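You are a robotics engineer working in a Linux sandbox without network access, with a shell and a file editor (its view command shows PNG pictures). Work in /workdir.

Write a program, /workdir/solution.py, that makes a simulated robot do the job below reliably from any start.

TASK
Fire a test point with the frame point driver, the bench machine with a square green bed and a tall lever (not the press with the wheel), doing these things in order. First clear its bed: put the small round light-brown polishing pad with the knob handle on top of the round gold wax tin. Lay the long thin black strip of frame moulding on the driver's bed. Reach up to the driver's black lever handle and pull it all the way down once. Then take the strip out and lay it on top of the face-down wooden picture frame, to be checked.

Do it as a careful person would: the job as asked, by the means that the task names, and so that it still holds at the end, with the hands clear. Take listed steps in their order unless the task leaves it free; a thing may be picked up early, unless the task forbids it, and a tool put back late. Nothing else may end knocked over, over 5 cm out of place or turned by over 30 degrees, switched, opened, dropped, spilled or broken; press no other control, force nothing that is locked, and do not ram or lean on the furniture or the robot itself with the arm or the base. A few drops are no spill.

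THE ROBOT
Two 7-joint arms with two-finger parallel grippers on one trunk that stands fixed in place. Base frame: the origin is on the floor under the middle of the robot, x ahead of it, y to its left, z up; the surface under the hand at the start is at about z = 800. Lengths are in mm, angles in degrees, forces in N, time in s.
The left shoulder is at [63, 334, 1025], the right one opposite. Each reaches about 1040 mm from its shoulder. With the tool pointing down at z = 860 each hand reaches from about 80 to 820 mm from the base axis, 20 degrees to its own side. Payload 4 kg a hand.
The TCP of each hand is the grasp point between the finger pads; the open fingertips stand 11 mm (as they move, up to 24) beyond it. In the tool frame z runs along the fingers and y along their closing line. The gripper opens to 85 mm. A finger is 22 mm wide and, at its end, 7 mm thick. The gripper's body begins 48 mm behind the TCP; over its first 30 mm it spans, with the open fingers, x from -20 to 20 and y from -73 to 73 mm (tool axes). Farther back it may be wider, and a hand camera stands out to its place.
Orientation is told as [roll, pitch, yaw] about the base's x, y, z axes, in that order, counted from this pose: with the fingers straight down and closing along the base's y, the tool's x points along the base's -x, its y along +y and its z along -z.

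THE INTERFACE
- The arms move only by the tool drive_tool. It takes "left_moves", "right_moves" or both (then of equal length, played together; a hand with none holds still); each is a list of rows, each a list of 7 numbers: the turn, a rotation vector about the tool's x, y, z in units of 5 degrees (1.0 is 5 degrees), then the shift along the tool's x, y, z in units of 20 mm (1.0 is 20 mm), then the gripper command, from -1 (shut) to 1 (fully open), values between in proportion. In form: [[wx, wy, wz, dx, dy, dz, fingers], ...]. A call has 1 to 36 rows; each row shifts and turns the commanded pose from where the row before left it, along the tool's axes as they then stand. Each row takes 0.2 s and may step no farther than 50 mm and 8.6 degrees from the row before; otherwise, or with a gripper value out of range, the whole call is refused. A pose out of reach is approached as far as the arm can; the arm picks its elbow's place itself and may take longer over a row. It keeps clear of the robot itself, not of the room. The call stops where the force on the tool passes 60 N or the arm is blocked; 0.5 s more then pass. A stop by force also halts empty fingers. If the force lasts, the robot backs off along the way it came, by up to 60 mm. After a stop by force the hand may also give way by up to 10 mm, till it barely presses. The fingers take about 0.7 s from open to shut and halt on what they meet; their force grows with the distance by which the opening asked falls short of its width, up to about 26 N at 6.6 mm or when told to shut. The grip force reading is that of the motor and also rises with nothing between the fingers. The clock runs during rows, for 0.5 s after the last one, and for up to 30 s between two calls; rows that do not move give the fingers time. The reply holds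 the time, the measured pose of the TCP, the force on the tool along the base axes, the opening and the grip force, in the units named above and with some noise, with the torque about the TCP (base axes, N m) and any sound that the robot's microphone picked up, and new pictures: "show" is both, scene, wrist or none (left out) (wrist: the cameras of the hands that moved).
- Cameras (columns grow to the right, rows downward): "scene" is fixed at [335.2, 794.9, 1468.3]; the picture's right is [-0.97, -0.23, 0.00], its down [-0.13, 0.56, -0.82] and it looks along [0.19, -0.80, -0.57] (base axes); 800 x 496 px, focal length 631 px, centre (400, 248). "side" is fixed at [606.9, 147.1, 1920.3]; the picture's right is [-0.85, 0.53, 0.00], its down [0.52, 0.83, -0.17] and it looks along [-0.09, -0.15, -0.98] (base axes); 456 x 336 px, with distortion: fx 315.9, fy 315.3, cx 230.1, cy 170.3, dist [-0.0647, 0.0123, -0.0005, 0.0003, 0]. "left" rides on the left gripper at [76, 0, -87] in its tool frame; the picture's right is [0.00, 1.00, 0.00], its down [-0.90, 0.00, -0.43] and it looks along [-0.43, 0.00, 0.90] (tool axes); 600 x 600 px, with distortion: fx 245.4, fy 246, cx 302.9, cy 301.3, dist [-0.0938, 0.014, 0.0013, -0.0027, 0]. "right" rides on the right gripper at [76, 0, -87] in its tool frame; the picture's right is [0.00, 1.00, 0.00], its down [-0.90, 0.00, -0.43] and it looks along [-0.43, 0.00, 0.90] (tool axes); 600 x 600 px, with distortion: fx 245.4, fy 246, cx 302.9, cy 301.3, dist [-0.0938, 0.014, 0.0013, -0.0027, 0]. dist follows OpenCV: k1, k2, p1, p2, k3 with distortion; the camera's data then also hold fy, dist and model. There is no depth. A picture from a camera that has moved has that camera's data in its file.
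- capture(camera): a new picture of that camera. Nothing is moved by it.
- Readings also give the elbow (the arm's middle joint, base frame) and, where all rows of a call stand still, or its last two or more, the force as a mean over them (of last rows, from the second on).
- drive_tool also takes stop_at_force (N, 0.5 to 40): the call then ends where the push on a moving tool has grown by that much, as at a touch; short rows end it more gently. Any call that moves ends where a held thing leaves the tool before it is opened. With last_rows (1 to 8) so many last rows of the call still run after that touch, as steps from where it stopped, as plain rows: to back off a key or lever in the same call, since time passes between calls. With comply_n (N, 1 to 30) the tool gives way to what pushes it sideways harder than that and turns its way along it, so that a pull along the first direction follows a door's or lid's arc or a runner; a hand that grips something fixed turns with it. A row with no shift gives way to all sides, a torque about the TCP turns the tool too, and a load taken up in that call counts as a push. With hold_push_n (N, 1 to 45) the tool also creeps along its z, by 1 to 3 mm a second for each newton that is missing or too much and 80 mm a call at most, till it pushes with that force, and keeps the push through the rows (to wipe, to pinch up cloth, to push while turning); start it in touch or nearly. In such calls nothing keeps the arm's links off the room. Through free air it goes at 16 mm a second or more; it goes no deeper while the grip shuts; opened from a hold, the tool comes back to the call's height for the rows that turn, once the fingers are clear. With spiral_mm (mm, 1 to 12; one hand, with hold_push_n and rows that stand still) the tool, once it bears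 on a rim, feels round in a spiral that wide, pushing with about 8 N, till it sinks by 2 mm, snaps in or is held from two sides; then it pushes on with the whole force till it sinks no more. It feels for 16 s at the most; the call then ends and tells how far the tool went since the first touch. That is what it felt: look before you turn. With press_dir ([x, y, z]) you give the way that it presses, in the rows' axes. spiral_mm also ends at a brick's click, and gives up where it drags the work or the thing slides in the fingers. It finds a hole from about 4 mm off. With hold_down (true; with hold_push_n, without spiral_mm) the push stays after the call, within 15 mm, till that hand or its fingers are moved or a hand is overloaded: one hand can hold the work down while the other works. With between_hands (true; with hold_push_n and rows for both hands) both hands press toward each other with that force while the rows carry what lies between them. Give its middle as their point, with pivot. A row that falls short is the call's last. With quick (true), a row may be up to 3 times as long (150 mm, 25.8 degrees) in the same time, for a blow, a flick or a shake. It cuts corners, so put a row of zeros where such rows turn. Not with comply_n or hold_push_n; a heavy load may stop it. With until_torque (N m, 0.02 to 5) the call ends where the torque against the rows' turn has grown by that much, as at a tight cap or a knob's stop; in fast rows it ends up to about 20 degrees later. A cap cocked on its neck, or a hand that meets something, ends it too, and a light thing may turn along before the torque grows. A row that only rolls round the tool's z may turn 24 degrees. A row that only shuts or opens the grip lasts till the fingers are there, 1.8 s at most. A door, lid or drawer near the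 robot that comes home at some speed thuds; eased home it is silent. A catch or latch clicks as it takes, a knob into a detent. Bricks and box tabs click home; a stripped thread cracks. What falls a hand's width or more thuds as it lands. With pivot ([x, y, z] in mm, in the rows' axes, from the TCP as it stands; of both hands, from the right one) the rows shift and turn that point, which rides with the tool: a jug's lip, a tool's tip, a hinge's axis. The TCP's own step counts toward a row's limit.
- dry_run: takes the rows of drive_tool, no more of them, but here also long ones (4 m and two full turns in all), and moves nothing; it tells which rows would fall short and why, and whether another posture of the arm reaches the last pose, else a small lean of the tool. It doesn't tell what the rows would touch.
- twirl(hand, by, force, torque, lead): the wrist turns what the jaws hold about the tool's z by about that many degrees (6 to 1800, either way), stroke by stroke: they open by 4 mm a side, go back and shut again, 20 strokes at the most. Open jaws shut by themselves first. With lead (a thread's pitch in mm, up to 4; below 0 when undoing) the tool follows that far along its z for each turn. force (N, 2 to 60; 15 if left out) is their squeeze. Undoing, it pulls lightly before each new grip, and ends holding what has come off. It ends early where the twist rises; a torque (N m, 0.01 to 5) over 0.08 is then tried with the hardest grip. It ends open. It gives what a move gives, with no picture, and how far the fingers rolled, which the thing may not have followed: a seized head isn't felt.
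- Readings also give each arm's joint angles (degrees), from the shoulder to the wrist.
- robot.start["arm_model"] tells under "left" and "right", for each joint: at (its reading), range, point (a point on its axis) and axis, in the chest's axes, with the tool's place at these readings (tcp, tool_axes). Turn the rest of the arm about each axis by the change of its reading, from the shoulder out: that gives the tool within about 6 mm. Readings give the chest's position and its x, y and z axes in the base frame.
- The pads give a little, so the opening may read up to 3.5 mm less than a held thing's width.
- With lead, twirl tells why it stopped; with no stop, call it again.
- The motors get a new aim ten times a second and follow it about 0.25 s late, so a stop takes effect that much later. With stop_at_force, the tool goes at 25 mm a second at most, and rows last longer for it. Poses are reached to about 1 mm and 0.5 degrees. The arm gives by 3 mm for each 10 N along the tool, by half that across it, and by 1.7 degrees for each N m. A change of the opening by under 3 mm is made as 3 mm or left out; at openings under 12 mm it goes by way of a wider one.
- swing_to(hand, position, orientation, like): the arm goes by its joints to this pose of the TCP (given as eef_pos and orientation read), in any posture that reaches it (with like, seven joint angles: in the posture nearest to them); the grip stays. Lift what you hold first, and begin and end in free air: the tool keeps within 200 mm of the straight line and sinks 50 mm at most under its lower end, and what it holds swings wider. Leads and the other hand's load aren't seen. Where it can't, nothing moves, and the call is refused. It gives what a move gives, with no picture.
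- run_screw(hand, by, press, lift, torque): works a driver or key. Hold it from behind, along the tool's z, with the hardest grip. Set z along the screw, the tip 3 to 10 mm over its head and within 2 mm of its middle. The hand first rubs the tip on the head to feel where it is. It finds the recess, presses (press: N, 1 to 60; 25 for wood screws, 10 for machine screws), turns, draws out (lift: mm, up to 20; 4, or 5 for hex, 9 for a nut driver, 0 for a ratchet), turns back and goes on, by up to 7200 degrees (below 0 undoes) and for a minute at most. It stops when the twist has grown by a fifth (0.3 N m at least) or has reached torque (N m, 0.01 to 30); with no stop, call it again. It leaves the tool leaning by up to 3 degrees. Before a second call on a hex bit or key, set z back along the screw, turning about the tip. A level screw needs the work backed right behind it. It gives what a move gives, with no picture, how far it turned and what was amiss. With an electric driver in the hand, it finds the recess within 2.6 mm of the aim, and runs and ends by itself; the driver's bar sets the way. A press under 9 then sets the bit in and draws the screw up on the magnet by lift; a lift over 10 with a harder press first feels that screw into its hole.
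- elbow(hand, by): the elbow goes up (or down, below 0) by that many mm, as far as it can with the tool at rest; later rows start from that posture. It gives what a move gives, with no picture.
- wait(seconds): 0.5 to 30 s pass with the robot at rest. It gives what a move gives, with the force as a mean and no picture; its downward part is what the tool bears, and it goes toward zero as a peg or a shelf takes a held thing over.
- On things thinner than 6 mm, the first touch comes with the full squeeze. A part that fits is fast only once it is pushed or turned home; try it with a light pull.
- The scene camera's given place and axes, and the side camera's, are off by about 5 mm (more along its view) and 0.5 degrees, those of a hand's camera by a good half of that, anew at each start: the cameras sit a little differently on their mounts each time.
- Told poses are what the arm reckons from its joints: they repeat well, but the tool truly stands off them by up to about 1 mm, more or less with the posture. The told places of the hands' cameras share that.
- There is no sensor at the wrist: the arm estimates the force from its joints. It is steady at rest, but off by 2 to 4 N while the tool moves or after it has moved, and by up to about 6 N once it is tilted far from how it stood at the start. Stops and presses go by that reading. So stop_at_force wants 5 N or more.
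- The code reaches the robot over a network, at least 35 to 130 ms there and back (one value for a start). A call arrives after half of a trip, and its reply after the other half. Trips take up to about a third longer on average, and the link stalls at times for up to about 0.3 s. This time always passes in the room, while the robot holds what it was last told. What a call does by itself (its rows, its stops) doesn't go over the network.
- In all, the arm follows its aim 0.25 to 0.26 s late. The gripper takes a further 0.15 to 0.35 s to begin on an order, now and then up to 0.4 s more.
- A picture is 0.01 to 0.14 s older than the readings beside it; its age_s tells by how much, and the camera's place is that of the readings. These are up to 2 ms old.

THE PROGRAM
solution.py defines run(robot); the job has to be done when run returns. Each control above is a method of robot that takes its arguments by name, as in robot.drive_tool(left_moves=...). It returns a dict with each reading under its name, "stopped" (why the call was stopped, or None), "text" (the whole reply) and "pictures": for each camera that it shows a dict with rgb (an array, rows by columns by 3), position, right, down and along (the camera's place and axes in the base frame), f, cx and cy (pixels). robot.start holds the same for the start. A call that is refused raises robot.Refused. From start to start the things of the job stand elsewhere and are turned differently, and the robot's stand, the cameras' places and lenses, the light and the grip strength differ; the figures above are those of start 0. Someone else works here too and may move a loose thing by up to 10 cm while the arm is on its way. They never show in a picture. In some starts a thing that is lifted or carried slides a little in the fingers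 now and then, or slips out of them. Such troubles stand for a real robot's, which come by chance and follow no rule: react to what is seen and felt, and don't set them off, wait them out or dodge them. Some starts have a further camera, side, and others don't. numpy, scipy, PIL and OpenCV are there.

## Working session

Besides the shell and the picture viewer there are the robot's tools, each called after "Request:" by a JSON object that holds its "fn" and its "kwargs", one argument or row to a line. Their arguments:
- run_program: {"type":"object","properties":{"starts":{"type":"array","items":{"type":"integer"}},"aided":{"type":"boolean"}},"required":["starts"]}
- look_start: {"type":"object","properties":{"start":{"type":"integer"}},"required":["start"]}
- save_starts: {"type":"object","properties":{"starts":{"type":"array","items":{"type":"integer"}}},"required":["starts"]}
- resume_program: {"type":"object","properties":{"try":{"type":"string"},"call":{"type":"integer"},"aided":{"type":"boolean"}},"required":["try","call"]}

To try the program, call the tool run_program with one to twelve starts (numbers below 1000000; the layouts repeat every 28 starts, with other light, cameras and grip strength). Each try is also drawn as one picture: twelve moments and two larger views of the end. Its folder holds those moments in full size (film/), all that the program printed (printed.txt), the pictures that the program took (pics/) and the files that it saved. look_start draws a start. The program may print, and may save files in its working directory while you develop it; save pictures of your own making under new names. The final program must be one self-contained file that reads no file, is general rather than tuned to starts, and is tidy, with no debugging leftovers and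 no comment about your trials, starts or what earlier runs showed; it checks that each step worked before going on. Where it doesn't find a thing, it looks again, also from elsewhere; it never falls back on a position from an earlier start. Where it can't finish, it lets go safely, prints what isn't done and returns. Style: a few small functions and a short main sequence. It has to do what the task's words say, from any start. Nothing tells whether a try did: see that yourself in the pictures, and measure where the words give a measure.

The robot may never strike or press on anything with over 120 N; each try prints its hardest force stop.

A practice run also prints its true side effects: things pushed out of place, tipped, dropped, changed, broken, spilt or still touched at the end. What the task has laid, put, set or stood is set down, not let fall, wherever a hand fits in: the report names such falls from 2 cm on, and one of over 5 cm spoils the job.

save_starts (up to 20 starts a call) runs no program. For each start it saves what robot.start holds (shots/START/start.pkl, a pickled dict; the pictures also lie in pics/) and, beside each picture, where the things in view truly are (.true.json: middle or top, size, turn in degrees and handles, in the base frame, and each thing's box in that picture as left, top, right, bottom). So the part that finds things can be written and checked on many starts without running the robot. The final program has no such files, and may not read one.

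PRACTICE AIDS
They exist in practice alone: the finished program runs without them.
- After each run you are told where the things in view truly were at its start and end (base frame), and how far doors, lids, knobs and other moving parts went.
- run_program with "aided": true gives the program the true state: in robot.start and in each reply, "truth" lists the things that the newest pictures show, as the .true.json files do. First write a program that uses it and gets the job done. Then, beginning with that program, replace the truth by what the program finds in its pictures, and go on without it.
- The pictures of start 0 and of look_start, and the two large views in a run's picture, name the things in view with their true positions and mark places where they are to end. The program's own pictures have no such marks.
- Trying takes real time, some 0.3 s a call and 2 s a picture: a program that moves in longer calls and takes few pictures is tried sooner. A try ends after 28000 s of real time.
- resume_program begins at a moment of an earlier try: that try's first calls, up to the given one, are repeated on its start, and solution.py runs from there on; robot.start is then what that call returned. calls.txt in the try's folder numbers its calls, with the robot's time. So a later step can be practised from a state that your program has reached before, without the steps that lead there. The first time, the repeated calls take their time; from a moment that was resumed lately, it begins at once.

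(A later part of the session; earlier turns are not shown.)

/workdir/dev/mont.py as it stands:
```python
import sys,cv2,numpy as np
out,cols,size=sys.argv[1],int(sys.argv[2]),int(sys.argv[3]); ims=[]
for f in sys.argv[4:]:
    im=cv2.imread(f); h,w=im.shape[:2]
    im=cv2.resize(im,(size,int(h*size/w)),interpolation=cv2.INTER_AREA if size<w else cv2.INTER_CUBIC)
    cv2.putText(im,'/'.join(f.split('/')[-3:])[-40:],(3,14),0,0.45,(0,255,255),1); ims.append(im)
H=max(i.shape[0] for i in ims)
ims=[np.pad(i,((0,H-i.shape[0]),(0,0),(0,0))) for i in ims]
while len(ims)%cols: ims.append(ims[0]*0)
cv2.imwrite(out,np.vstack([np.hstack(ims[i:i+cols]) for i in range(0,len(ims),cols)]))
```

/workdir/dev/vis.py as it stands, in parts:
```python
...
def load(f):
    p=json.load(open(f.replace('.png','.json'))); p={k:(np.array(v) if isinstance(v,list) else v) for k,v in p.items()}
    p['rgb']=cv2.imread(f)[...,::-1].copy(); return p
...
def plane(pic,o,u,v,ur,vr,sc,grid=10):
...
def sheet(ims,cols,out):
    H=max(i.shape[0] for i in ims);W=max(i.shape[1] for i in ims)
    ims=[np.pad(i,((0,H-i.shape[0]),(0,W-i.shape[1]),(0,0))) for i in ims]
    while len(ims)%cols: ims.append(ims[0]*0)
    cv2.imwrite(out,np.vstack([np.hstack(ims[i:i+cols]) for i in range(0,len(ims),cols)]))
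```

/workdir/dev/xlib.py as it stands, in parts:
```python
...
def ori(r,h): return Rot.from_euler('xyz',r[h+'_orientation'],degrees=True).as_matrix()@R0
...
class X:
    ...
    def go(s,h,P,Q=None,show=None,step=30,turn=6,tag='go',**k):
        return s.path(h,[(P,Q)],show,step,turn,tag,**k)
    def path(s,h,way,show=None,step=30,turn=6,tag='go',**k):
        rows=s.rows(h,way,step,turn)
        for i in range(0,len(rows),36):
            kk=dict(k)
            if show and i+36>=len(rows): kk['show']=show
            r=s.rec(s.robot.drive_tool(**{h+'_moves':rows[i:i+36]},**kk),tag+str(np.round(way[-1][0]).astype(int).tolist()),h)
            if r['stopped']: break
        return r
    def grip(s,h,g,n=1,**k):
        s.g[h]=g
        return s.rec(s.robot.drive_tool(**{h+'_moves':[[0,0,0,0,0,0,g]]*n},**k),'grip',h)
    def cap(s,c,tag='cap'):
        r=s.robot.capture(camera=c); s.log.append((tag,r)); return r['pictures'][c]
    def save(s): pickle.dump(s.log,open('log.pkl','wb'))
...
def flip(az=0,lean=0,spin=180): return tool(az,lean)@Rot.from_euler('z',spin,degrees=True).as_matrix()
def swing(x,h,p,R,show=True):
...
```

```bash
cd /workdir/runs/006_start0; sed -n 5,16p printed.txt | cut -c1-330; cd pics;  python3 /workdir/dev/mont.py /workdir/pics/m.png 4 400 $(ls 0*_left.png | tail -n +2 | head -4)
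```

```text
go[598, 311, 900] t 19.2 left [598.1, 310.3, 900.7] [0.3, 30.1, -179.8] q [5.3, 24.9, 3.6, 114.2, -2.5, 10.8, -0.3] F [-0.6, -0.4, 1.0] gap 47.3 0.1 
go[598, 311, 828] t 20.4 left [598.0, 311.1, 827.0] [-0.3, 29.9, 179.9] q [4.9, 34.1, 2.8, 117.8, -2.8, -1.7, -0.1] F [-1.3, -0.3, 0.2] gap 47.3 0.1 
grip t 21.8 left [597.6, 310.8, 827.8] [-0.3, 29.8, 179.9] q [4.9, 34.0, 2.9, 117.8, -2.8, -1.6, -0.1] F [-0.9, -0.6, -0.4] gap 22.1 25.3 
go[598, 311, 920] t 23.2 left [597.8, 310.9, 920.5] [0.3, 30.0, -179.9] q [5.4, 22.7, 3.9, 112.7, -2.4, 14.6, -0.1] F [0.8, -0.5, -1.0] gap 0.0 18.2 stopped in row 4 (left hand): the held thing left the tool; the commanded pose is now the measured one
go[480, 200, 920] t 26.8 left [479.8, 200.1, 919.9] [-0.2, 30.2, 89.8] q [-41.0, 41.0, -59.2, 104.6, 6.3, 46.2, 77.1] F [-0.9, 1.0, 0.4] gap 0.0 19.2 
go[500, -70, 920] t 29.6 left [500.8, -70.0, 918.9] [0.0, 30.1, 90.0] q [3.0, 44.3, -45.4, 87.8, 8.4, 39.7, 50.3] F [-1.5, 1.2, 0.2] gap 0.0 18.8 
go[520, -70, 855] t 30.9 left [520.3, -69.7, 855.1] [0.1, 30.1, 89.9] q [4.1, 51.3, -42.7, 87.6, 10.8, 34.0, 52.5] F [-1.7, 0.2, 0.6] gap 0.0 18.7 
go[579, -70, 855] t 31.9 left [579.7, -69.9, 855.5] [0.2, 30.1, 90.0] q [4.5, 56.6, -42.6, 74.7, 11.3, 42.7, 56.0] F [-3.3, -0.2, 1.0] gap 0.0 18.7 
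go[579, -70, 845] t 33.3 left [578.6, -70.1, 848.1] [-0.8, 30.0, 90.1] q [4.7, 56.3, -41.8, 76.5, 11.7, 40.0, 55.3] F [-2.1, 0.1, 2.0] gap 0.0 18.3 stopped in row 1 (left hand): the force on the tool changed by as much as was asked; the commanded pose now lies on the row's line, as far along as the tool got
grip t 34.7 left [575.7, -70.2, 848.3] [0.0, 29.8, 90.1] q [4.9, 56.5, -42.0, 76.0, 11.6, 41.1, 55.4] F [-5.9, 1.9, 2.0] gap 29.3 0.1 
go[578, 0, 950] t 36.3 left [580.7, 1.0, 950.0] [-0.4, 29.9, 90.1] q [-5.1, 47.3, -47.2, 75.5, 8.0, 53.0, 59.3] F [-1.5, 0.0, -1.1] gap 28.8 0.0 
go[544, -18, 1145] t 38.3 left [543.8, -18.6, 1145.8] [-37.3, 59.7, 56.5] q [-33.4, 49.7, -82.3, 91.4, -6.4, 33.0, 83.4] F [-2.1, -0.6, -0.2] gap 55.9 0.0 
```

View /workdir/pics/m.png

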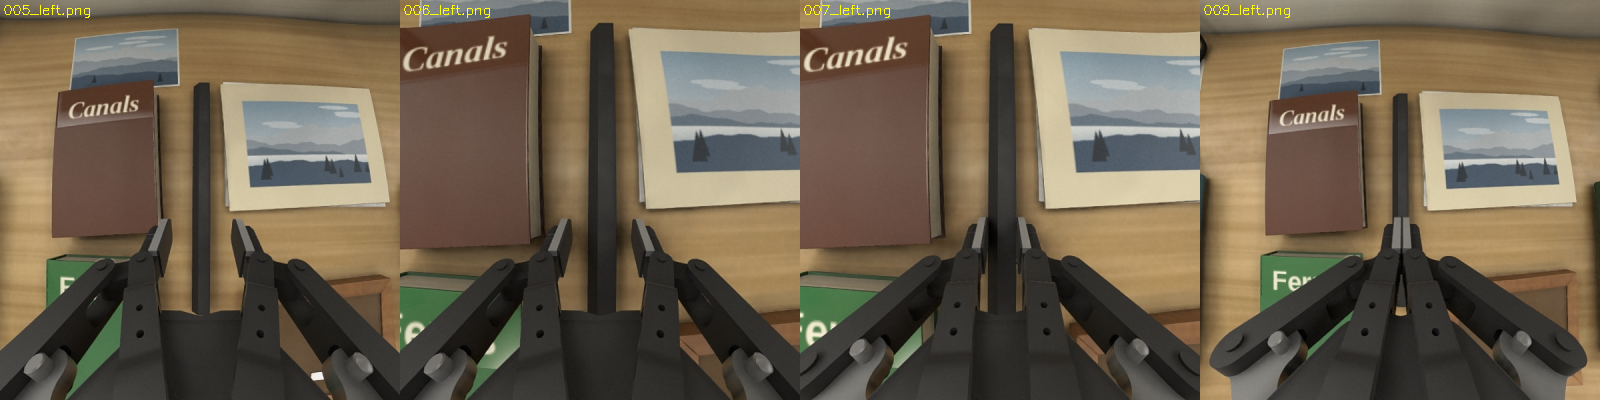

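```bash
cd /workdir/dev; cat > e4.py <<'E'
def strip(x):
    for t in x.r.get('truth',[]):
        if t['name']=='moulding offcut': return t
def run(robot):
    x=X(robot)
    swing(x,'left',[500,250,1150],flip(0,25),False)
    x.go('left',[600,311,950],flip(0,30))
    x.go('left',[520,311,880],flip(0,0),'wrist')
    x.go('left',[560,311,840],flip(0,-20),'wrist')
    x.go('left',[600,311,900],flip(0,0),'wrist')
    for lean,off,gap in [(0,0,2),(30,0,1),(30,50,1),(15,50,1),(0,50,2),(40,0,1),(30,50,2.5),(30,0,4)]:
        x.g['left']=0.1
        x.go('left',[600,311,900],flip(0,lean),'wrist')
        t=strip(x); c=np.array(t['centre']); az=(t['yaw'])%180-90; L=np.radians(lean)
        u=np.array([np.cos(np.radians(az)),np.sin(np.radians(az)),0])
        p=c-u*(off+18*np.sin(L)); p[2]=800+gap+23*np.cos(L)+11*np.sin(L)
        print('TEST',lean,off,gap,t['centre'],t['yaw'])
        x.go('left',p+[0,0,50],flip(az,lean)); x.go('left',p); x.grip('left',-1)
        x.go('left',p+[0,0,40],None,'wrist',step=15); t=strip(x); print('   lifted',t['centre'],t['yaw'],t['tilt'])
        x.path('left',[(p+[0,-100,70],None),(p+[0,0,40],None)],'wrist'); t=strip(x); print('   moved',t['centre'],t['yaw'],t['tilt'])
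        x.go('left',p+[0,0,0.5],step=15); x.grip('left',0.1); x.go('left',p+[0,0,50])
    x.save()
E
cat xlib.py kin.py e4.py > ../solution.py
```

```text
(no output)
```

Request:
{"fn": "run_program", "kwargs": {
  "starts": [0],
  "aided": true
}}

```text
start 0: the program ran to its end; ended at 110 s after 77 calls; force stops 1, the hardest at 60 N; side effects: none; picture: runs/007_start0/film.png
truly, at the start (base frame, mm): polishing pad middle [460.0, -150.0, 847.0], turned 90.0 degrees; wax tin middle [830.0, -100.0, 808.0], turned 90.0 degrees; moulding offcut middle [648.0, 311.0, 808.0], turned 90.0 degrees; frame point driver bed top [519.0, -120.0, 822.0], turned -90.0 degrees; frame point driver lever middle [575.0, -120.0, 1050.0], turned to -0.0 degrees (shut 0.0, open 62.0); face-down frame middle [450.0, 150.0, 808.0], turned -88.0 degrees
truly, at the end (base frame, mm): polishing pad middle [460.0, -150.0, 847.0], turned 90.0 degrees; wax tin middle [830.0, -100.0, 808.0], turned 90.0 degrees; moulding offcut middle [658.0, 301.0, 808.0], turned 95.0 degrees; frame point driver bed top [519.0, -120.0, 822.0], turned -90.0 degrees; frame point driver lever middle [575.0, -120.0, 1050.0], turned to -0.0 degrees (shut 0.0, open 62.0); face-down frame middle [450.0, 150.0, 808.0], turned -88.0 degrees; warped book middle [690.0, 430.0, 815.0], turned -86.0 degrees; print on board middle [725.0, 168.0, 804.0], turned -85.0 degrees; heat-glue mounting board middle [721.0, 160.0, 801.0], turned -90.0 degrees; warped book middle [470.0, 430.0, 815.0], turned -90.0 degrees; unmounted print middle [855.0, 430.0, 800.0], turned -87.0 degrees; bag sealer power switch middle [450.0, 642.0, 870.0], turned to -7.0 degrees (shut -7.0, open 7.0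); bag sealer arm middle [524.0, 688.0, 959.0], turned to -0.0 degrees (shut 0.0, open 28.0); bag sealer cord middle [842.0, 668.0, 829.0]; frame point driver middle [535.0, -120.0, 852.0], turned -90.0 degrees; bag sealer middle [530.0, 730.0, 847.0], turned -90.0 degrees
truly, parts that move: frame point driver lever turns from 0 (shut) to 62 (open) degrees: -0 at the start, -0 to -0 on the way, -0 at the end; bag sealer power switch turns from -7 (shut) to 7 (open) degrees: -7 at the start, -7 to -7 on the way, -7 at the end; bag sealer arm turns from 0 (shut) to 28 (open) degrees: -0 at the start, -0 to -0 on the way, -0 at the end; frame point driver ram slides from 0 (shut) to 30 (open) mm: -0 at the start, -0 to -0 on the way, -0 at the end
68.2] [-0.2, 30.0, -173.1] q [23.7, 29.8, 20.2, 116.0, -17.0, 6.8, 0.8] F [0.7, 0.7, -2.4] gap 22.1 26.2 
   lifted [654.0, 295.0, 848.0] 97.0 0
go[595, 288, 868] t 95.2 left [595.8, 288.6, 867.5] [-0.2, 30.0, -173.0] q [23.4, 29.9, 19.9, 116.1, -16.7, 6.7, 0.6] F [-0.3, -0.2, -0.6] gap 22.1 25.9 
   moved [654.0, 296.0, 848.0] 97.0 0
go[595, 288, 828] t 96.3 left [595.8, 287.5, 828.3] [-0.2, 30.0, -173.0] q [19.8, 34.6, 14.9, 117.6, -17.4, -0.2, 0.7] F [-0.8, 0.2, -1.2] gap 22.1 25.6 
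grip t 97.5 left [596.0, 287.6, 828.3] [-0.2, 30.0, -173.0] q [19.8, 34.6, 14.9, 117.5, -17.3, -0.1, 0.7] F [-1.0, -0.3, 0.3] gap 47.3 0.1 
go[595, 288, 878] t 98.5 left [594.9, 287.6, 878.7] [0.0, 30.1, -173.0] q [24.6, 28.5, 21.3, 115.7, -16.3, 8.4, 0.2] F [0.6, 0.9, -0.1] gap 47.3 0.0 
go[600, 311, 900] t 99.4 left [600.3, 310.4, 899.7] [-0.4, 30.1, 179.6] q [9.9, 25.3, 9.5, 114.1, -13.8, 11.1, 10.7] F [-0.3, -0.4, -0.4] gap 47.3 0.0 
TEST 30 0 4 [654.0, 295.0, 808.0] 97.0
go[645, 294, 879] t 100.4 left [645.0, 294.5, 879.2] [0.4, 29.6, -172.8] q [19.6, 32.8, 18.6, 106.0, -15.7, 13.9, 0.8] F [0.3, 0.3, -0.7] gap 47.3 0.1 
go[645, 294, 829] t 101.3 left [645.1, 293.9, 829.9] [0.4, 29.8, -172.9] q [16.3, 38.0, 13.8, 108.2, -16.9, 5.7, 1.8] F [-0.5, 0.1, 2.1] gap 47.3 0.1 
grip t 102.8 left [645.8, 294.2, 832.3] [0.2, 30.1, -172.7] q [17.1, 37.9, 14.7, 108.2, -17.0, 5.8, 1.4] F [0.5, 0.2, 4.3] gap 22.1 26.1 
go[645, 294, 869] t 104.1 left [644.9, 293.6, 866.9] [0.1, 29.8, -172.6] q [19.8, 34.2, 18.4, 106.7, -16.1, 11.8, 0.5] F [-0.2, 0.6, -1.3] gap 22.1 25.4 
   lifted [654.0, 294.0, 843.0] 97.0 2
go[645, 294, 869] t 105.3 left [644.9, 219.3, 891.2] [0.1, 29.8, -172.7] q [35.8, 34.4, 28.7, 102.6, -15.0, 18.9, -9.7] F [0.1, 1.4, -0.7] gap 0.0 21.3 stopped in row 4 (left hand): the held thing left the tool; the commanded pose is now the measured one
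   moved [653.0, 271.0, 814.0] 92.0 0
go[645, 294, 830] t 107.8 left [648.6, 299.2, 842.3] [0.9, 30.8, -171.7] q [15.9, 36.7, 14.1, 108.2, -15.8, 5.9, 0.4] F [-0.5, 0.5, 0.6] gap 0.0 20.6 stopped in row 7 (left hand): the force on the tool passed its limit at 60 N (the readings are from after the stop); the commanded pose is now the measured one
grip t 109.1 left [648.2, 299.2, 842.3] [0.9, 30.7, -171.7] q [16.1, 36.7, 14.3, 108.1, -15.8, 6.2, 0.3] F [-1.1, 0.4, 0.2] gap 47.3 0.1 
go[645, 294, 879] t 110.1 left [644.4, 293.6, 878.6] [0.9, 30.7, -171.8] q [19.8, 32.7, 18.4, 107.1, -14.9, 11.8, -1.0] F [1.0, 0.2, -0.9] gap 47.3 0.2
```

```bash
cd /workdir/runs/007_start0; grep -E "TEST|lifted|moved|stopped" printed.txt | sed 's/ q \[[^]]*\]//' | cut -c1-200; ls pics/*left.png | head -5; cd /workdir/dev; python3 - <<'E'
from vis import *
import glob
f=sorted(glob.glob('/workdir/runs/007_start0/pics/*left.png'))
X,Y,Z=np.eye(3)
ims=[plane(load(f[1]),[499.5,0,0],Y,Z,(285,340),(790,845),10,5),plane(load(f[2]),[499.5,0,0],Y,Z,(285,340),(790,845),10,5),plane(load('/workdir/runs/003_start0/pics/014_left.png'),[499.5,0,0],Y,Z,(285,340),(790,845),10,5)]
sheet(ims,3,'/workdir/pics/m.png')
E
```

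```text
TEST 0 0 2 [648.0, 311.0, 808.0] 90.0
   lifted [648.0, 311.0, 847.0] 90.0 0
   moved [648.0, 311.0, 847.0] 90.0 0
TEST 30 0 1 [650.0, 310.0, 808.0] 90.0
   lifted [651.0, 309.0, 848.0] 90.0 0
   moved [651.0, 310.0, 848.0] 90.0 0
TEST 30 50 1 [650.0, 310.0, 808.0] 90.0
   lifted [651.0, 311.0, 849.0] 91.0 0
   moved [650.0, 310.0, 847.0] 90.0 0
TEST 15 50 1 [651.0, 311.0, 808.0] 90.0
   lifted [652.0, 311.0, 847.0] 90.0 0
   moved [651.0, 310.0, 848.0] 90.0 0
TEST 0 50 2 [652.0, 312.0, 808.0] 90.0
   lifted [652.0, 313.0, 848.0] 90.0 0
   moved [652.0, 312.0, 849.0] 90.0 0
TEST 40 0 1 [652.0, 312.0, 808.0] 90.0
go[640, 312, 866] t 80.2 left [640.3, 312.4, 865.6] [0.0, 39.7, -179.9] F [0.8, 0.9, -1.3] gap 0.0 20.2 stopped in row 3 (left hand): the held thing left the tool; the commanded pose is now the measur
   lifted [651.0, 311.0, 808.0] 91.0 0
   moved [651.0, 311.0, 808.0] 91.0 0
TEST 30 50 2.5 [654.0, 295.0, 808.0] 97.0
   lifted [654.0, 295.0, 848.0] 97.0 0
   moved [654.0, 296.0, 848.0] 97.0 0
TEST 30 0 4 [654.0, 295.0, 808.0] 97.0
   lifted [654.0, 294.0, 843.0] 97.0 2
go[645, 294, 869] t 105.3 left [644.9, 219.3, 891.2] [0.1, 29.8, -172.7] F [0.1, 1.4, -0.7] gap 0.0 21.3 stopped in row 4 (left hand): the held thing left the tool; the commanded pose is now the measu
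   moved [653.0, 271.0, 814.0] 92.0 0
go[645, 294, 830] t 107.8 left [648.6, 299.2, 842.3] [0.9, 30.8, -171.7] F [-0.5, 0.5, 0.6] gap 0.0 20.6 stopped in row 7 (left hand): the force on the tool passed its limit at 60 N (the readings are 
pics/000_left.png
pics/004_left.png
pics/005_left.png
pics/007_left.png
pics/008_left.png
```

View /workdir/pics/m.png

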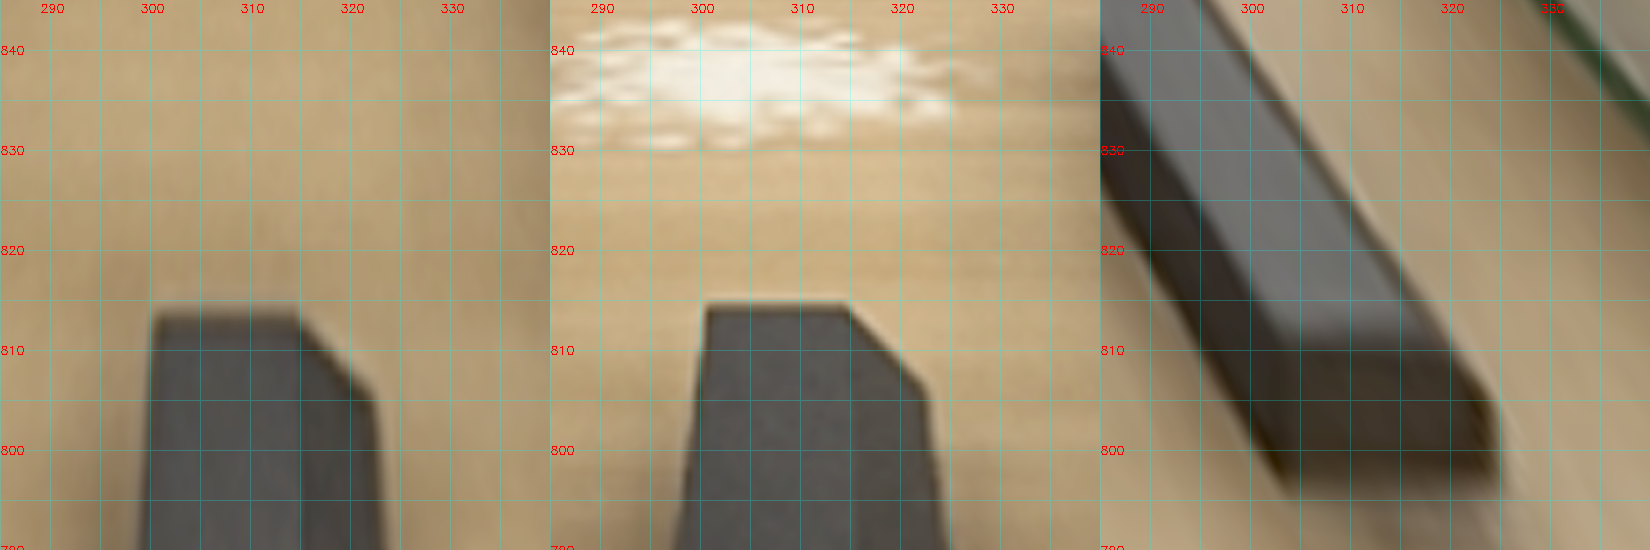

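```bash
cd /workdir/dev; cat > e5.py <<'E'
import builtins
def thing(x,n='moulding offcut'):
    for t in x.r.get('truth',[]):
        if t['name']==n: return t
def lever_pose(B,a,beta=65,off=25):
    a=np.radians(18+a); r=np.array([-np.sin(a),0,np.cos(a)]); b=np.radians(beta)
    z=-np.cos(b)*r-np.sin(b)*np.array([0,1,0]); xx=np.sin(b)*r-np.cos(b)*np.array([0,1,0])
    return B+[101,off,89]+210.3*r-5*z,np.c_[xx,np.cross(z,xx),z]
def pull(x,B):
    p,R=lever_pose(B,0)
    x.g['left']=0.3
    x.go('left',p-80*R[:,2],R); x.go('left',p,R); x.grip('left',-1)
    for a in [5,10,15,20,25,30,34,38,42,46,50,54,58,62,64]:
        r=x.path('left',[lever_pose(B,a-1),lever_pose(B,a)],tag='lever%d'%a)
        F=np.array(r['left_contact_force']); print('   toolF',a,(ori(r,'left').T@F).round(1),[l for l in r['text'].split('\n') if 'heard' in l])
        if r['stopped'] or np.linalg.norm(F)>45: break
    x.cap('scene');x.cap('side');x.cap('right')
    x.path('left',[lever_pose(B,b) for b in range(a-5,0,-5)]+[lever_pose(B,0)]); x.grip('left',0.3)
    x.go('left',p-80*R[:,2],R)
def run(robot):
    x=X(robot); B=np.array(thing(x,'frame point driver bed')['top']); c=np.array(thing(x)['centre'])
    swing(x,'right',[400,B[1]-150,1250],flip(0,30),False)
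    swing(x,'left',[500,250,1150],flip(0,25),False)
    x.go('left',c+[-50,0,140],flip(0,30))
    for i,(lean,off,gap) in enumerate([(30,50,1),(40,50,1),(30,50,2.5),(30,50,1),(40,50,1),(20,50,1)]+[(30,40,1)]*3):
        x.g['left']=-0.1
        x.go('left',c+[-50,0,90],flip(0,lean),'wrist')
        t=thing(x); c=np.array(t['centre']); az=(t['yaw'])%180-90; L=np.radians(lean)
        u=np.array([np.cos(np.radians(az)),np.sin(np.radians(az)),0])
        p=c-u*(off+18*np.sin(L)); p[2]=800+gap+23.6*np.cos(L)+11*np.sin(L)
        print('TEST',lean,off,gap,t['centre'],t['yaw'])
        x.go('left',p+[0,0,50],flip(az,lean)); x.go('left',p); x.grip('left',-1)
        x.go('left',p+[0,0,70],None)
        if x.r['stopped']: continue
        x.path('left',[(p+[0,-100,70],None),(p+[0,0,70],None)],'wrist'); t=thing(x); print('   moved',t['centre'],t['yaw'],t['tilt'])
        if x.r['stopped']: continue
        if i>=6: break
        x.go('left',p+[0,0,0.5],step=15); x.grip('left',-0.1); x.go('left',p+[0,0,50])
    x.go('left',B+[-40,320,90],flip(-90,30)); x.go('left',B+[-20,50,90]); x.go('left',B+[-10,50,33]); x.go('left',B+[58,50,33],None,'wrist')
    x.go('left',B+[58,50,27],None,'wrist'); x.grip('left',-0.35,show='both'); x.go('left',B+[58,120,130],None,'wrist'); print('placed',thing(x))
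    pull(x,B)
    x.save()
E
cat xlib.py kin.py e5.py > ../solution.py
```

```text
(no output)
```

Request:
{"fn": "run_program", "kwargs": {
  "starts": [1,2,3],
  "aided": true
}}

```text
start 1: the program ran to its end; ended at 142 s after 94 calls; force stops 0; side effects: none; picture: runs/008_start1/film.png
truly, at the start (base frame, mm): polishing pad middle [460.0, -200.0, 847.0], turned 90.0 degrees; wax tin middle [830.0, -150.0, 808.0], turned 90.0 degrees; moulding offcut middle [648.0, 261.0, 808.0], turned 90.0 degrees; frame point driver bed top [519.0, -170.0, 822.0], turned -90.0 degrees; frame point driver lever middle [575.0, -170.0, 1050.0], turned to -0.0 degrees (shut 0.0, open 62.0); face-down frame middle [450.0, 100.0, 808.0], turned -88.0 degrees
truly, at the end (base frame, mm): polishing pad middle [460.0, -200.0, 847.0], turned 90.0 degrees; wax tin middle [830.0, -150.0, 808.0], turned 90.0 degrees; moulding offcut middle [576.0, -168.0, 830.0], turned 0.0 degrees; frame point driver bed top [519.0, -170.0, 822.0], turned -90.0 degrees; frame point driver lever middle [575.0, -170.0, 1050.0], turned to -0.0 degrees (shut 0.0, open 62.0); face-down frame middle [450.0, 100.0, 808.0], turned -88.0 degrees; frame point driver ram middle [582.0, -170.0, 863.0], slid to -0.0 (shut 0.0, open 30.0); frame point driver middle [535.0, -170.0, 852.0], turned -90.0 degrees; book press wheel middle [510.0, -556.0, 1024.0], turned to 0.0 degrees (shut 0.0, open 1800.0); print on board middle [720.0, 110.0, 804.0], turned -87.0 degrees; heat-glue mounting board middle [720.0, 110.0, 801.0], turned -90.0 degrees; book press platen middle [510.0, -550.0, 902.0], slid to -0.0 (shut 0.0, open 60.0)
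truly, parts that move: frame point driver lever turns from 0 (shut) to 62 (open) degrees: -0 at the start, -0 to 62 on the way, -0 at the end; book press wheel turns from 0 (shut) to 1800 (open) degrees: 0 at the start, 0 to 0 on the way, 0 at the end; book press platen slides from 0 (shut) to 60 (open) mm: -0 at the start, -0 to -0 on the way, -0 at the end; bag sealer arm turns from 0 (shut) to 28 (open) degrees: -0 at the start, -0 to -0 on the way, -0 at the end; bag sealer power switch turns from -7 (shut) to 7 (open) degrees: -7 at the start, -7 to -7 on the way, -7 at the end; frame point driver ram slides from 0 (shut) to 30 (open) mm: -0 at the start, -0 to 14.3 on the way, -0 at the end
 20.6, -15.7, 73.1] F [0.9, 3.6, 4.0] gap 23.9 30.9 
   toolF 25 [ 0.6 -3.4 -4.2] []
lever30[462, -140, 1053] t 126.6 left [461.8, -140.3, 1053.5] [-69.3, 37.3, 32.0] q [-10.2, 44.2, -63.7, 118.9, 20.9, -24.6, 76.3] F [0.7, 4.7, 6.3] gap 23.9 30.7 
   toolF 30 [ 1.4 -5.2 -5.8] []
lever34[453, -140, 1042] t 127.8 left [452.2, -140.4, 1042.3] [-71.9, 33.8, 30.5] q [-7.1, 43.8, -59.6, 122.3, 20.6, -31.9, 79.8] F [-1.6, 4.8, 5.6] gap 23.9 30.5 
   toolF 34 [ 2.2 -3.4 -6.3] []
lever38[444, -140, 1030] t 128.8 left [443.8, -140.5, 1030.1] [-74.1, 30.5, 29.1] q [-4.0, 44.3, -55.8, 125.1, 20.5, -38.6, 83.8] F [-0.5, 4.4, 5.4] gap 23.9 30.7 
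   toolF 38 [ 1.3 -4.2 -5.4] []
lever42[436, -140, 1017] t 129.7 left [435.9, -140.6, 1017.9] [-76.2, 26.8, 28.4] q [-0.1, 45.1, -51.8, 128.0, 19.4, -46.1, 88.6] F [-1.4, 4.3, 7.0] gap 23.9 30.7 
   toolF 42 [ 2.4 -5.4 -5.9] []
lever46[429, -140, 1004] t 130.7 left [429.0, -140.6, 1004.6] [-78.4, 23.4, 27.4] q [3.1, 47.4, -48.3, 130.3, 19.6, -53.4, 93.5] F [0.2, 3.7, 6.6] gap 23.9 31.0 
   toolF 46 [ 0.9 -6.  -4.5] []
lever50[423, -140, 991] t 131.7 left [423.1, -140.3, 991.1] [-80.3, 19.9, 26.6] q [6.0, 50.2, -45.2, 132.0, 20.3, -60.1, 98.4] F [0.3, 5.3, 6.9] gap 23.9 30.3 
   toolF 50 [-0.1 -6.5 -5.8] []
lever54[418, -140, 977] t 132.7 left [417.8, -140.4, 976.6] [-82.3, 16.1, 26.3] q [9.2, 53.6, -42.0, 133.5, 20.8, -67.5, 103.9] F [1.7, 2.9, 8.6] gap 23.9 30.5 
   toolF 54 [-0.3 -8.7 -3. ] []
lever58[414, -140, 962] t 133.7 left [414.0, -140.3, 963.2] [-84.0, 12.7, 25.5] q [11.2, 57.1, -39.3, 134.0, 23.2, -72.9, 108.3] F [1.0, 3.3, 9.3] gap 23.9 30.6 
   toolF 58 [-0.2 -9.3 -3.5] []
lever62[411, -140, 948] t 134.6 left [410.6, -140.2, 947.9] [-85.7, 9.1, 25.5] q [13.7, 61.0, -36.5, 134.3, 24.7, -79.2, 113.2] F [1.3, 3.6, 6.8] gap 23.9 30.9 
   toolF 62 [-1.6 -6.9 -3.2] ['heard: thud']
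lever64[410, -140, 941] t 135.6 left [411.0, -140.3, 947.6] [-86.8, 7.5, 25.2] q [14.1, 61.9, -35.6, 134.1, 25.9, -80.8, 114.6] F [3.0, 4.2, 18.2] gap 23.9 30.6 
   toolF 64 [ -2.1 -18.5  -3.6] []
go[554, -140, 1113] t 139.1 left [551.7, -140.0, 1110.4] [-37.8, 59.5, 56.0] q [-14.9, 56.5, -80.4, 86.5, 17.8, 22.9, 61.8] F [-3.8, 8.7, 14.9] gap 23.9 31.4 
grip t 141.0 left [552.0, -140.0, 1110.4] [-37.7, 59.6, 56.1] q [-15.0, 56.6, -80.5, 86.5, 17.8, 22.9, 61.8] F [0.9, 2.9, 0.0] gap 55.1 0.0 
go[544, -68, 1145] t 142.3 left [546.3, -68.9, 1136.4] [-36.1, 58.8, 58.0] q [-25.8, 54.6, -86.7, 89.6, 15.9, 29.3, 63.0] F [1.8, 5.6, -0.9] gap 55.1 0.0

start 2: the program ran to its end; ended at 133 s after 94 calls; force stops 0; side effects: none; picture: runs/008_start2/film.png
truly, at the start (base frame, mm): polishing pad middle [460.0, -150.0, 847.0], turned 90.0 degrees; wax tin middle [830.0, -100.0, 808.0], turned 90.0 degrees; moulding offcut middle [648.0, 311.0, 808.0], turned 90.0 degrees; frame point driver bed top [519.0, -120.0, 822.0], turned -90.0 degrees; frame point driver lever middle [575.0, -120.0, 1050.0], turned to -0.0 degrees (shut 0.0, open 62.0); face-down frame middle [450.0, 150.0, 808.0], turned -88.0 degrees
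truly, at the end (base frame, mm): polishing pad middle [460.0, -150.0, 847.0], turned 90.0 degrees; wax tin middle [830.0, -100.0, 808.0], turned 90.0 degrees; moulding offcut middle [576.0, -118.0, 830.0], turned 1.0 degrees; frame point driver bed top [519.0, -120.0, 822.0], turned -90.0 degrees; frame point driver lever middle [575.0, -120.0, 1050.0], turned to -0.0 degrees (shut 0.0, open 62.0); face-down frame middle [450.0, 150.0, 808.0], turned -88.0 degrees; frame point driver ram middle [582.0, -120.0, 863.0], slid to -0.0 (shut 0.0, open 30.0); frame point driver middle [535.0, -120.0, 852.0], turned -90.0 degrees; book press wheel middle [510.0, -507.0, 1024.0], turned to 0.0 degrees (shut 0.0, open 1800.0); print on board middle [720.0, 160.0, 804.0], turned -87.0 degrees; heat-glue mounting board middle [720.0, 160.0, 801.0], turned -90.0 degrees; book press platen middle [510.0, -500.0, 902.0], slid to -0.0 (shut 0.0, open 60.0)
truly, parts that move: frame point driver lever turns from 0 (shut) to 62 (open) degrees: -0 at the start, -0 to 62 on the way, -0 at the end; book press wheel turns from 0 (shut) to 1800 (open) degrees: 0 at the start, 0 to 0 on the way, 0 at the end; book press platen slides from 0 (shut) to 60 (open) mm: -0 at the start, -0 to -0 on the way, -0 at the end; bag sealer power switch turns from -7 (shut) to 7 (open) degrees: -7 at the start, -7 to -7 on the way, -7 at the end; bag sealer arm turns from 0 (shut) to 28 (open) degrees: -0 at the start, -0 to -0 on the way, -0 at the end; frame point driver ram slides from 0 (shut) to 30 (open) mm: -0 at the start, -0 to 14.3 on the way, -0 at the end
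47.2, -73.7, 118.1, 29.6, -13.4, 68.1] F [6.5, 1.4, -0.3] gap 23.9 27.5 
   toolF 25 [-4.8 -4.6  0.7] []
lever30[462, -90, 1053] t 117.3 left [462.2, -90.4, 1053.9] [-69.0, 37.4, 32.4] q [-20.3, 44.3, -67.7, 123.1, 29.1, -23.0, 71.6] F [7.1, 1.0, -0.6] gap 23.9 27.6 
   toolF 30 [-5.6 -4.3  1.5] []
lever34[453, -90, 1042] t 118.3 left [452.4, -90.1, 1042.1] [-71.8, 33.7, 30.4] q [-17.2, 43.7, -63.0, 126.6, 28.9, -30.7, 76.1] F [6.4, 1.4, 0.1] gap 23.9 27.7 
   toolF 34 [-5.1 -4.   0.8] []
lever38[444, -90, 1030] t 119.2 left [443.9, -90.1, 1030.3] [-74.3, 30.4, 29.2] q [-13.6, 43.9, -58.3, 129.9, 27.9, -38.4, 81.1] F [6.4, 0.5, 1.1] gap 23.9 27.7 
   toolF 38 [-4.5 -4.5  1.5] []
lever42[436, -90, 1017] t 120.2 left [436.0, -90.1, 1017.7] [-76.4, 26.8, 28.3] q [-9.6, 44.9, -53.8, 132.9, 26.7, -46.1, 86.9] F [4.6, 2.1, 2.3] gap 23.9 27.6 
   toolF 42 [-3.5 -4.3 -0.7] []
lever46[429, -90, 1004] t 121.1 left [429.0, -90.3, 1004.8] [-78.5, 23.4, 27.2] q [-6.3, 47.4, -50.0, 135.2, 26.8, -53.2, 92.8] F [5.5, 3.1, 3.8] gap 23.9 27.7 
   toolF 46 [-4.3 -5.8 -1.4] []
lever50[423, -90, 991] t 122.0 left [423.2, -90.1, 991.5] [-80.4, 19.9, 26.7] q [-3.0, 50.4, -46.5, 137.2, 26.7, -60.4, 98.9] F [6.2, 3.7, 5.1] gap 23.9 27.6 
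   toolF 50 [-5.  -7.1 -1.7] []
lever54[418, -90, 977] t 123.0 left [417.4, -90.4, 977.3] [-82.2, 16.2, 26.2] q [0.1, 54.1, -43.1, 138.7, 27.4, -67.4, 105.1] F [6.5, 3.7, 7.0] gap 23.9 28.2 
   toolF 54 [-5.2 -8.7 -1.6] []
lever58[414, -90, 962] t 123.9 left [413.7, -90.1, 962.5] [-84.1, 12.7, 25.4] q [2.3, 58.4, -40.0, 139.3, 30.0, -73.3, 110.9] F [5.6, 4.7, 6.1] gap 23.9 27.8 
   toolF 58 [-5.6 -7.3 -2.6] []
lever62[411, -90, 948] t 124.9 left [410.4, -90.4, 948.3] [-85.7, 9.2, 25.4] q [4.7, 62.6, -37.2, 139.6, 31.7, -79.4, 116.6] F [5.3, 4.5, 5.5] gap 23.9 28.2 
   toolF 62 [-5.8 -6.4 -2.3] ['heard: thud']
lever64[410, -90, 941] t 125.8 left [410.9, -90.3, 947.5] [-87.1, 7.4, 25.3] q [5.2, 63.9, -36.2, 139.4, 33.1, -81.5, 118.7] F [6.8, 5.1, 19.4] gap 23.9 28.0 
   toolF 64 [ -5.8 -20.2  -2.7] []
go[554, -90, 1113] t 129.1 left [552.3, -91.6, 1111.2] [-36.9, 59.5, 56.7] q [-22.2, 59.4, -86.8, 89.4, 24.1, 26.8, 58.5] F [-2.4, 14.3, 15.2] gap 23.9 28.0 
grip t 131.5 left [553.8, -91.4, 1111.4] [-36.2, 59.8, 57.4] q [-22.2, 59.5, -86.9, 89.0, 23.9, 27.2, 58.5] F [1.5, -0.5, -2.1] gap 55.1 0.1 
go[544, -18, 1145] t 132.8 left [541.4, -24.5, 1135.0] [-36.2, 58.5, 57.2] q [-32.3, 58.4, -93.1, 92.0, 22.1, 33.5, 60.6] F [1.3, -1.1, -1.7] gap 55.1 0.1

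start 3: the program ran to its end; ended at 129 s after 87 calls; force stops 0; side effects: none; picture: runs/008_start3/film.png
truly, at the start (base frame, mm): polishing pad middle [410.0, -250.0, 847.0], turned 90.0 degrees; wax tin middle [780.0, -200.0, 808.0], turned 90.0 degrees; moulding offcut middle [598.0, 211.0, 808.0], turned 90.0 degrees; frame point driver bed top [469.0, -220.0, 822.0], turned -90.0 degrees; frame point driver lever middle [525.0, -220.0, 1050.0], turned to -0.0 degrees (shut 0.0, open 62.0); face-down frame middle [400.0, 50.0, 808.0], turned -88.0 degrees
truly, at the end (base frame, mm): polishing pad middle [409.0, -252.0, 847.0], turned 91.0 degrees; wax tin middle [780.0, -200.0, 808.0], turned 90.0 degrees; moulding offcut middle [526.0, -219.0, 830.0], turned -179.0 degrees; frame point driver bed top [468.0, -221.0, 822.0], turned -89.0 degrees; frame point driver lever middle [524.0, -221.0, 1050.0], turned to -0.0 degrees (shut 0.0, open 62.0); face-down frame middle [400.0, 50.0, 808.0], turned -88.0 degrees; frame point driver ram middle [531.0, -221.0, 863.0], slid to -0.0 (shut 0.0, open 30.0); frame point driver middle [484.0, -221.0, 852.0], turned -89.0 degrees; book press wheel middle [460.0, -607.0, 1024.0], turned to 0.0 degrees (shut 0.0, open 1800.0); print on board middle [670.0, 60.0, 804.0], turned -87.0 degrees; heat-glue mounting board middle [670.0, 60.0, 801.0], turned -90.0 degrees; book press platen middle [460.0, -600.0, 902.0], slid to -0.0 (shut 0.0, open 60.0)
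truly, parts that move: frame point driver lever turns from 0 (shut) to 62 (open) degrees: -0 at the start, -0 to 62 on the way, -0 at the end; book press wheel turns from 0 (shut) to 1800 (open) degrees: 0 at the start, 0 to 0 on the way, 0 at the end; book press platen slides from 0 (shut) to 60 (open) mm: -0 at the start, -0 to -0 on the way, -0 at the end; frame point driver ram slides from 0 (shut) to 30 (open) mm: -0 at the start, -0 to 14.3 on the way, -0 at the end; bag sealer arm turns from 0 (shut) to 28 (open) degrees: -0 at the start, -0 to -0 on the way, -0 at the end; bag sealer power switch turns from -7 (shut) to 7 (open) degrees: -7 at the start, -7 to -7 on the way, -7 at the end
 toolF 25 [ -1.3  -6.3 -15.8] []
lever30[412, -190, 1053] t 112.6 left [411.3, -189.7, 1053.7] [-69.2, 37.6, 32.1] q [7.7, 35.6, -50.0, 120.8, 16.6, -33.2, 67.6] F [1.1, 17.4, 9.8] gap 24.1 43.3 
   toolF 30 [ -2.1  -8.  -18.2] []
lever34[403, -190, 1042] t 113.6 left [401.5, -189.9, 1041.8] [-71.8, 33.9, 30.5] q [12.2, 36.0, -45.7, 123.9, 14.6, -40.2, 72.5] F [-0.3, 19.6, 9.2] gap 24.1 42.6 
   toolF 34 [ -2.9  -7.1 -20.3] []
lever38[394, -190, 1030] t 114.5 left [393.1, -190.9, 1030.8] [-74.2, 30.7, 29.3] q [16.4, 37.2, -42.2, 126.4, 12.7, -47.0, 77.1] F [-2.4, 20.2, 10.0] gap 24.1 42.7 
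   toolF 38 [ -1.6  -7.  -21.5] []
lever42[386, -190, 1017] t 115.5 left [384.9, -191.0, 1017.7] [-76.6, 26.9, 27.9] q [20.1, 39.5, -39.0, 128.8, 11.8, -54.3, 82.3] F [-1.2, 18.1, 10.5] gap 24.1 43.1 
   toolF 42 [ -1.9  -8.5 -19.1] []
lever46[379, -190, 1004] t 116.5 left [378.2, -191.1, 1004.7] [-78.6, 23.2, 27.1] q [23.6, 42.1, -36.2, 130.8, 11.0, -61.3, 87.1] F [-1.4, 14.8, 10.7] gap 24.1 42.8 
   toolF 46 [ -0.8  -9.  -15.9] []
lever50[373, -190, 991] t 117.5 left [372.2, -191.1, 992.3] [-80.2, 19.9, 26.6] q [26.7, 44.9, -33.8, 132.2, 10.4, -67.7, 91.4] F [-1.7, 13.6, 12.9] gap 24.1 42.8 
   toolF 50 [  0.1 -11.3 -15.1] []
lever54[368, -190, 977] t 118.4 left [366.7, -191.0, 976.7] [-82.3, 16.0, 25.9] q [29.9, 49.0, -31.1, 133.3, 10.9, -75.4, 96.2] F [-2.9, 11.9, 13.4] gap 24.1 42.8 
   toolF 54 [  1.2 -11.9 -13.7] []
lever58[364, -190, 962] t 119.4 left [362.8, -191.2, 963.7] [-84.0, 12.8, 25.2] q [32.0, 52.6, -28.9, 133.7, 12.2, -81.2, 99.8] F [-3.9, 10.6, 13.3] gap 24.1 42.3 
   toolF 58 [  2.  -11.9 -12.6] []
lever62[361, -190, 948] t 120.4 left [359.5, -191.2, 948.0] [-85.8, 8.9, 25.0] q [34.6, 56.9, -26.2, 133.8, 13.2, -87.8, 103.9] F [-2.6, 8.7, 14.5] gap 24.1 42.8 
   toolF 62 [  0.9 -13.8 -10. ] ['heard: thud']
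lever64[360, -190, 941] t 121.3 left [359.6, -191.3, 947.7] [-86.6, 8.2, 25.2] q [35.2, 57.6, -25.8, 133.7, 13.1, -89.4, 104.7] F [-2.8, 8.8, 26.5] gap 24.1 43.0 
   toolF 64 [  2.6 -25.8 -10.7] []
go[504, -190, 1113] t 124.7 left [503.7, -190.1, 1110.9] [-37.9, 58.8, 56.5] q [-8.1, 50.7, -75.5, 91.0, 19.7, 14.4, 53.0] F [-11.0, 14.7, 20.1] gap 24.1 42.8 
grip t 127.0 left [503.7, -190.1, 1110.8] [-38.0, 59.0, 56.5] q [-8.3, 50.6, -75.6, 91.3, 19.7, 14.1, 52.9] F [-0.9, -0.4, -0.1] gap 55.1 0.0 
go[494, -118, 1145] t 128.9 left [498.2, -123.9, 1132.3] [-34.9, 58.4, 59.2] q [-19.7, 49.3, -83.5, 94.8, 18.0, 20.7, 54.4] F [0.2, 1.0, -1.2] gap 55.1 0.0
```

```bash
cd /workdir/runs; for s in 1 2 3; do echo == $s; grep -E "TEST|moved|stopped|placed" 008_start$s/printed.txt | sed 's/ q \[[^]]*\]//' | cut -c1-170;  grep -B3 placed 008_start$s/printed.txt | head -2| sed 's/ q \[[^]]*\]//'; done
```

```text
== 1
TEST 30 50 1 [648.0, 261.0, 808.0] 90.0
   moved [648.0, 261.0, 878.0] 90.0 0
TEST 40 50 1 [648.0, 262.0, 808.0] 90.0
   moved [648.0, 262.0, 878.0] 90.0 0
TEST 30 50 2.5 [649.0, 262.0, 808.0] 90.0
   moved [649.0, 263.0, 878.0] 90.0 0
TEST 30 50 1 [648.0, 262.0, 808.0] 90.0
   moved [648.0, 262.0, 878.0] 90.0 0
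TEST 40 50 1 [647.0, 263.0, 808.0] 90.0
   moved [646.0, 264.0, 878.0] 90.0 0
TEST 20 50 1 [648.0, 263.0, 808.0] 90.0
   moved [648.0, 264.0, 878.0] 90.0 0
TEST 30 40 1 [648.0, 263.0, 808.0] 90.0
   moved [649.0, 264.0, 878.0] 90.0 0
placed {'name': 'moulding offcut', 'centre': [576.0, -168.0, 830.0], 'size': [22.0, 297.0, 16.0], 'yaw': 0.0, 'tilt': 0, 'foot_top_z': [822.0, 838.0]}
go[577, -120, 849] t 111.7 left [576.3, -119.4, 849.9] [-0.1, 30.3, 89.9] F [-1.0, 5.4, -1.0] gap 22.0 30.6 
grip t 112.9 left [576.0, -119.7, 850.1] [0.1, 30.2, 89.9] F [-2.9, 5.4, -1.2] gap 28.1 0.1 
== 2
TEST 30 50 1 [648.0, 311.0, 808.0] 90.0
   moved [648.0, 311.0, 878.0] 90.0 0
TEST 40 50 1 [647.0, 312.0, 808.0] 90.0
   moved [648.0, 312.0, 878.0] 90.0 0
TEST 30 50 2.5 [648.0, 313.0, 808.0] 90.0
   moved [648.0, 312.0, 877.0] 90.0 0
TEST 30 50 1 [648.0, 313.0, 808.0] 90.0
   moved [649.0, 313.0, 878.0] 90.0 0
TEST 40 50 1 [648.0, 313.0, 808.0] 90.0
   moved [648.0, 313.0, 879.0] 90.0 1
TEST 20 50 1 [649.0, 314.0, 808.0] 90.0
   moved [649.0, 314.0, 878.0] 90.0 0
TEST 30 40 1 [650.0, 314.0, 808.0] 90.0
   moved [650.0, 314.0, 879.0] 90.0 0
placed {'name': 'moulding offcut', 'centre': [576.0, -118.0, 830.0], 'size': [22.0, 297.0, 16.0], 'yaw': 1.0, 'tilt': 0, 'foot_top_z': [822.0, 838.0]}
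go[577, -70, 849] t 102.4 left [576.9, -69.7, 850.1] [-0.1, 29.9, 89.9] F [0.1, -1.1, 0.3] gap 22.1 27.9 
grip t 103.5 left [575.5, -69.7, 849.6] [0.0, 29.9, 89.9] F [-1.2, -0.5, 0.0] gap 28.1 0.0 
== 3
TEST 30 50 1 [598.0, 211.0, 808.0] 90.0
go[539, 211, 897] t 24.6 left [535.2, 214.1, 882.1] [0.0, 30.0, -179.9] F [1.1, -1.5, -0.2] gap 0.0 31.3 stopped in row 2 (left hand): the held thing left the tool; the c
TEST 40 50 1 [543.0, 221.0, 808.0] 94.0
   moved [543.0, 220.0, 878.0] 94.0 0
TEST 30 50 2.5 [544.0, 222.0, 808.0] 94.0
   moved [545.0, 222.0, 878.0] 94.0 0
TEST 30 50 1 [546.0, 223.0, 808.0] 94.0
   moved [545.0, 224.0, 878.0] 94.0 0
TEST 40 50 1 [546.0, 222.0, 808.0] 94.0
go[485, 218, 896] t 67.0 left [484.6, 143.2, 895.3] [0.2, 39.8, -175.6] F [1.6, -1.7, -0.3] gap 0.0 34.6 stopped in row 6 (left hand): the held thing left the tool; the c
   moved [539.0, 190.0, 808.0] -88.0 180
TEST 20 50 1 [539.0, 190.0, 808.0] -88.0
   moved [539.0, 190.0, 878.0] -88.0 180
TEST 30 40 1 [540.0, 191.0, 808.0] -88.0
   moved [539.0, 190.0, 873.0] -88.0 175
placed {'name': 'moulding offcut', 'centre': [527.0, -218.0, 830.0], 'size': [22.0, 297.0, 16.0], 'yaw': -180.0, 'tilt': 180, 'foot_top_z': [822.0, 838.0]}
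go[527, -170, 849] t 96.6 left [526.9, -170.2, 851.4] [-0.1, 30.4, 90.0] F [0.0, 2.5, 4.8] gap 22.0 43.3 
grip t 98.2 left [524.8, -170.2, 851.2] [0.0, 30.3, 90.0] F [-1.5, 2.3, 1.4] gap 27.5 0.0 
```

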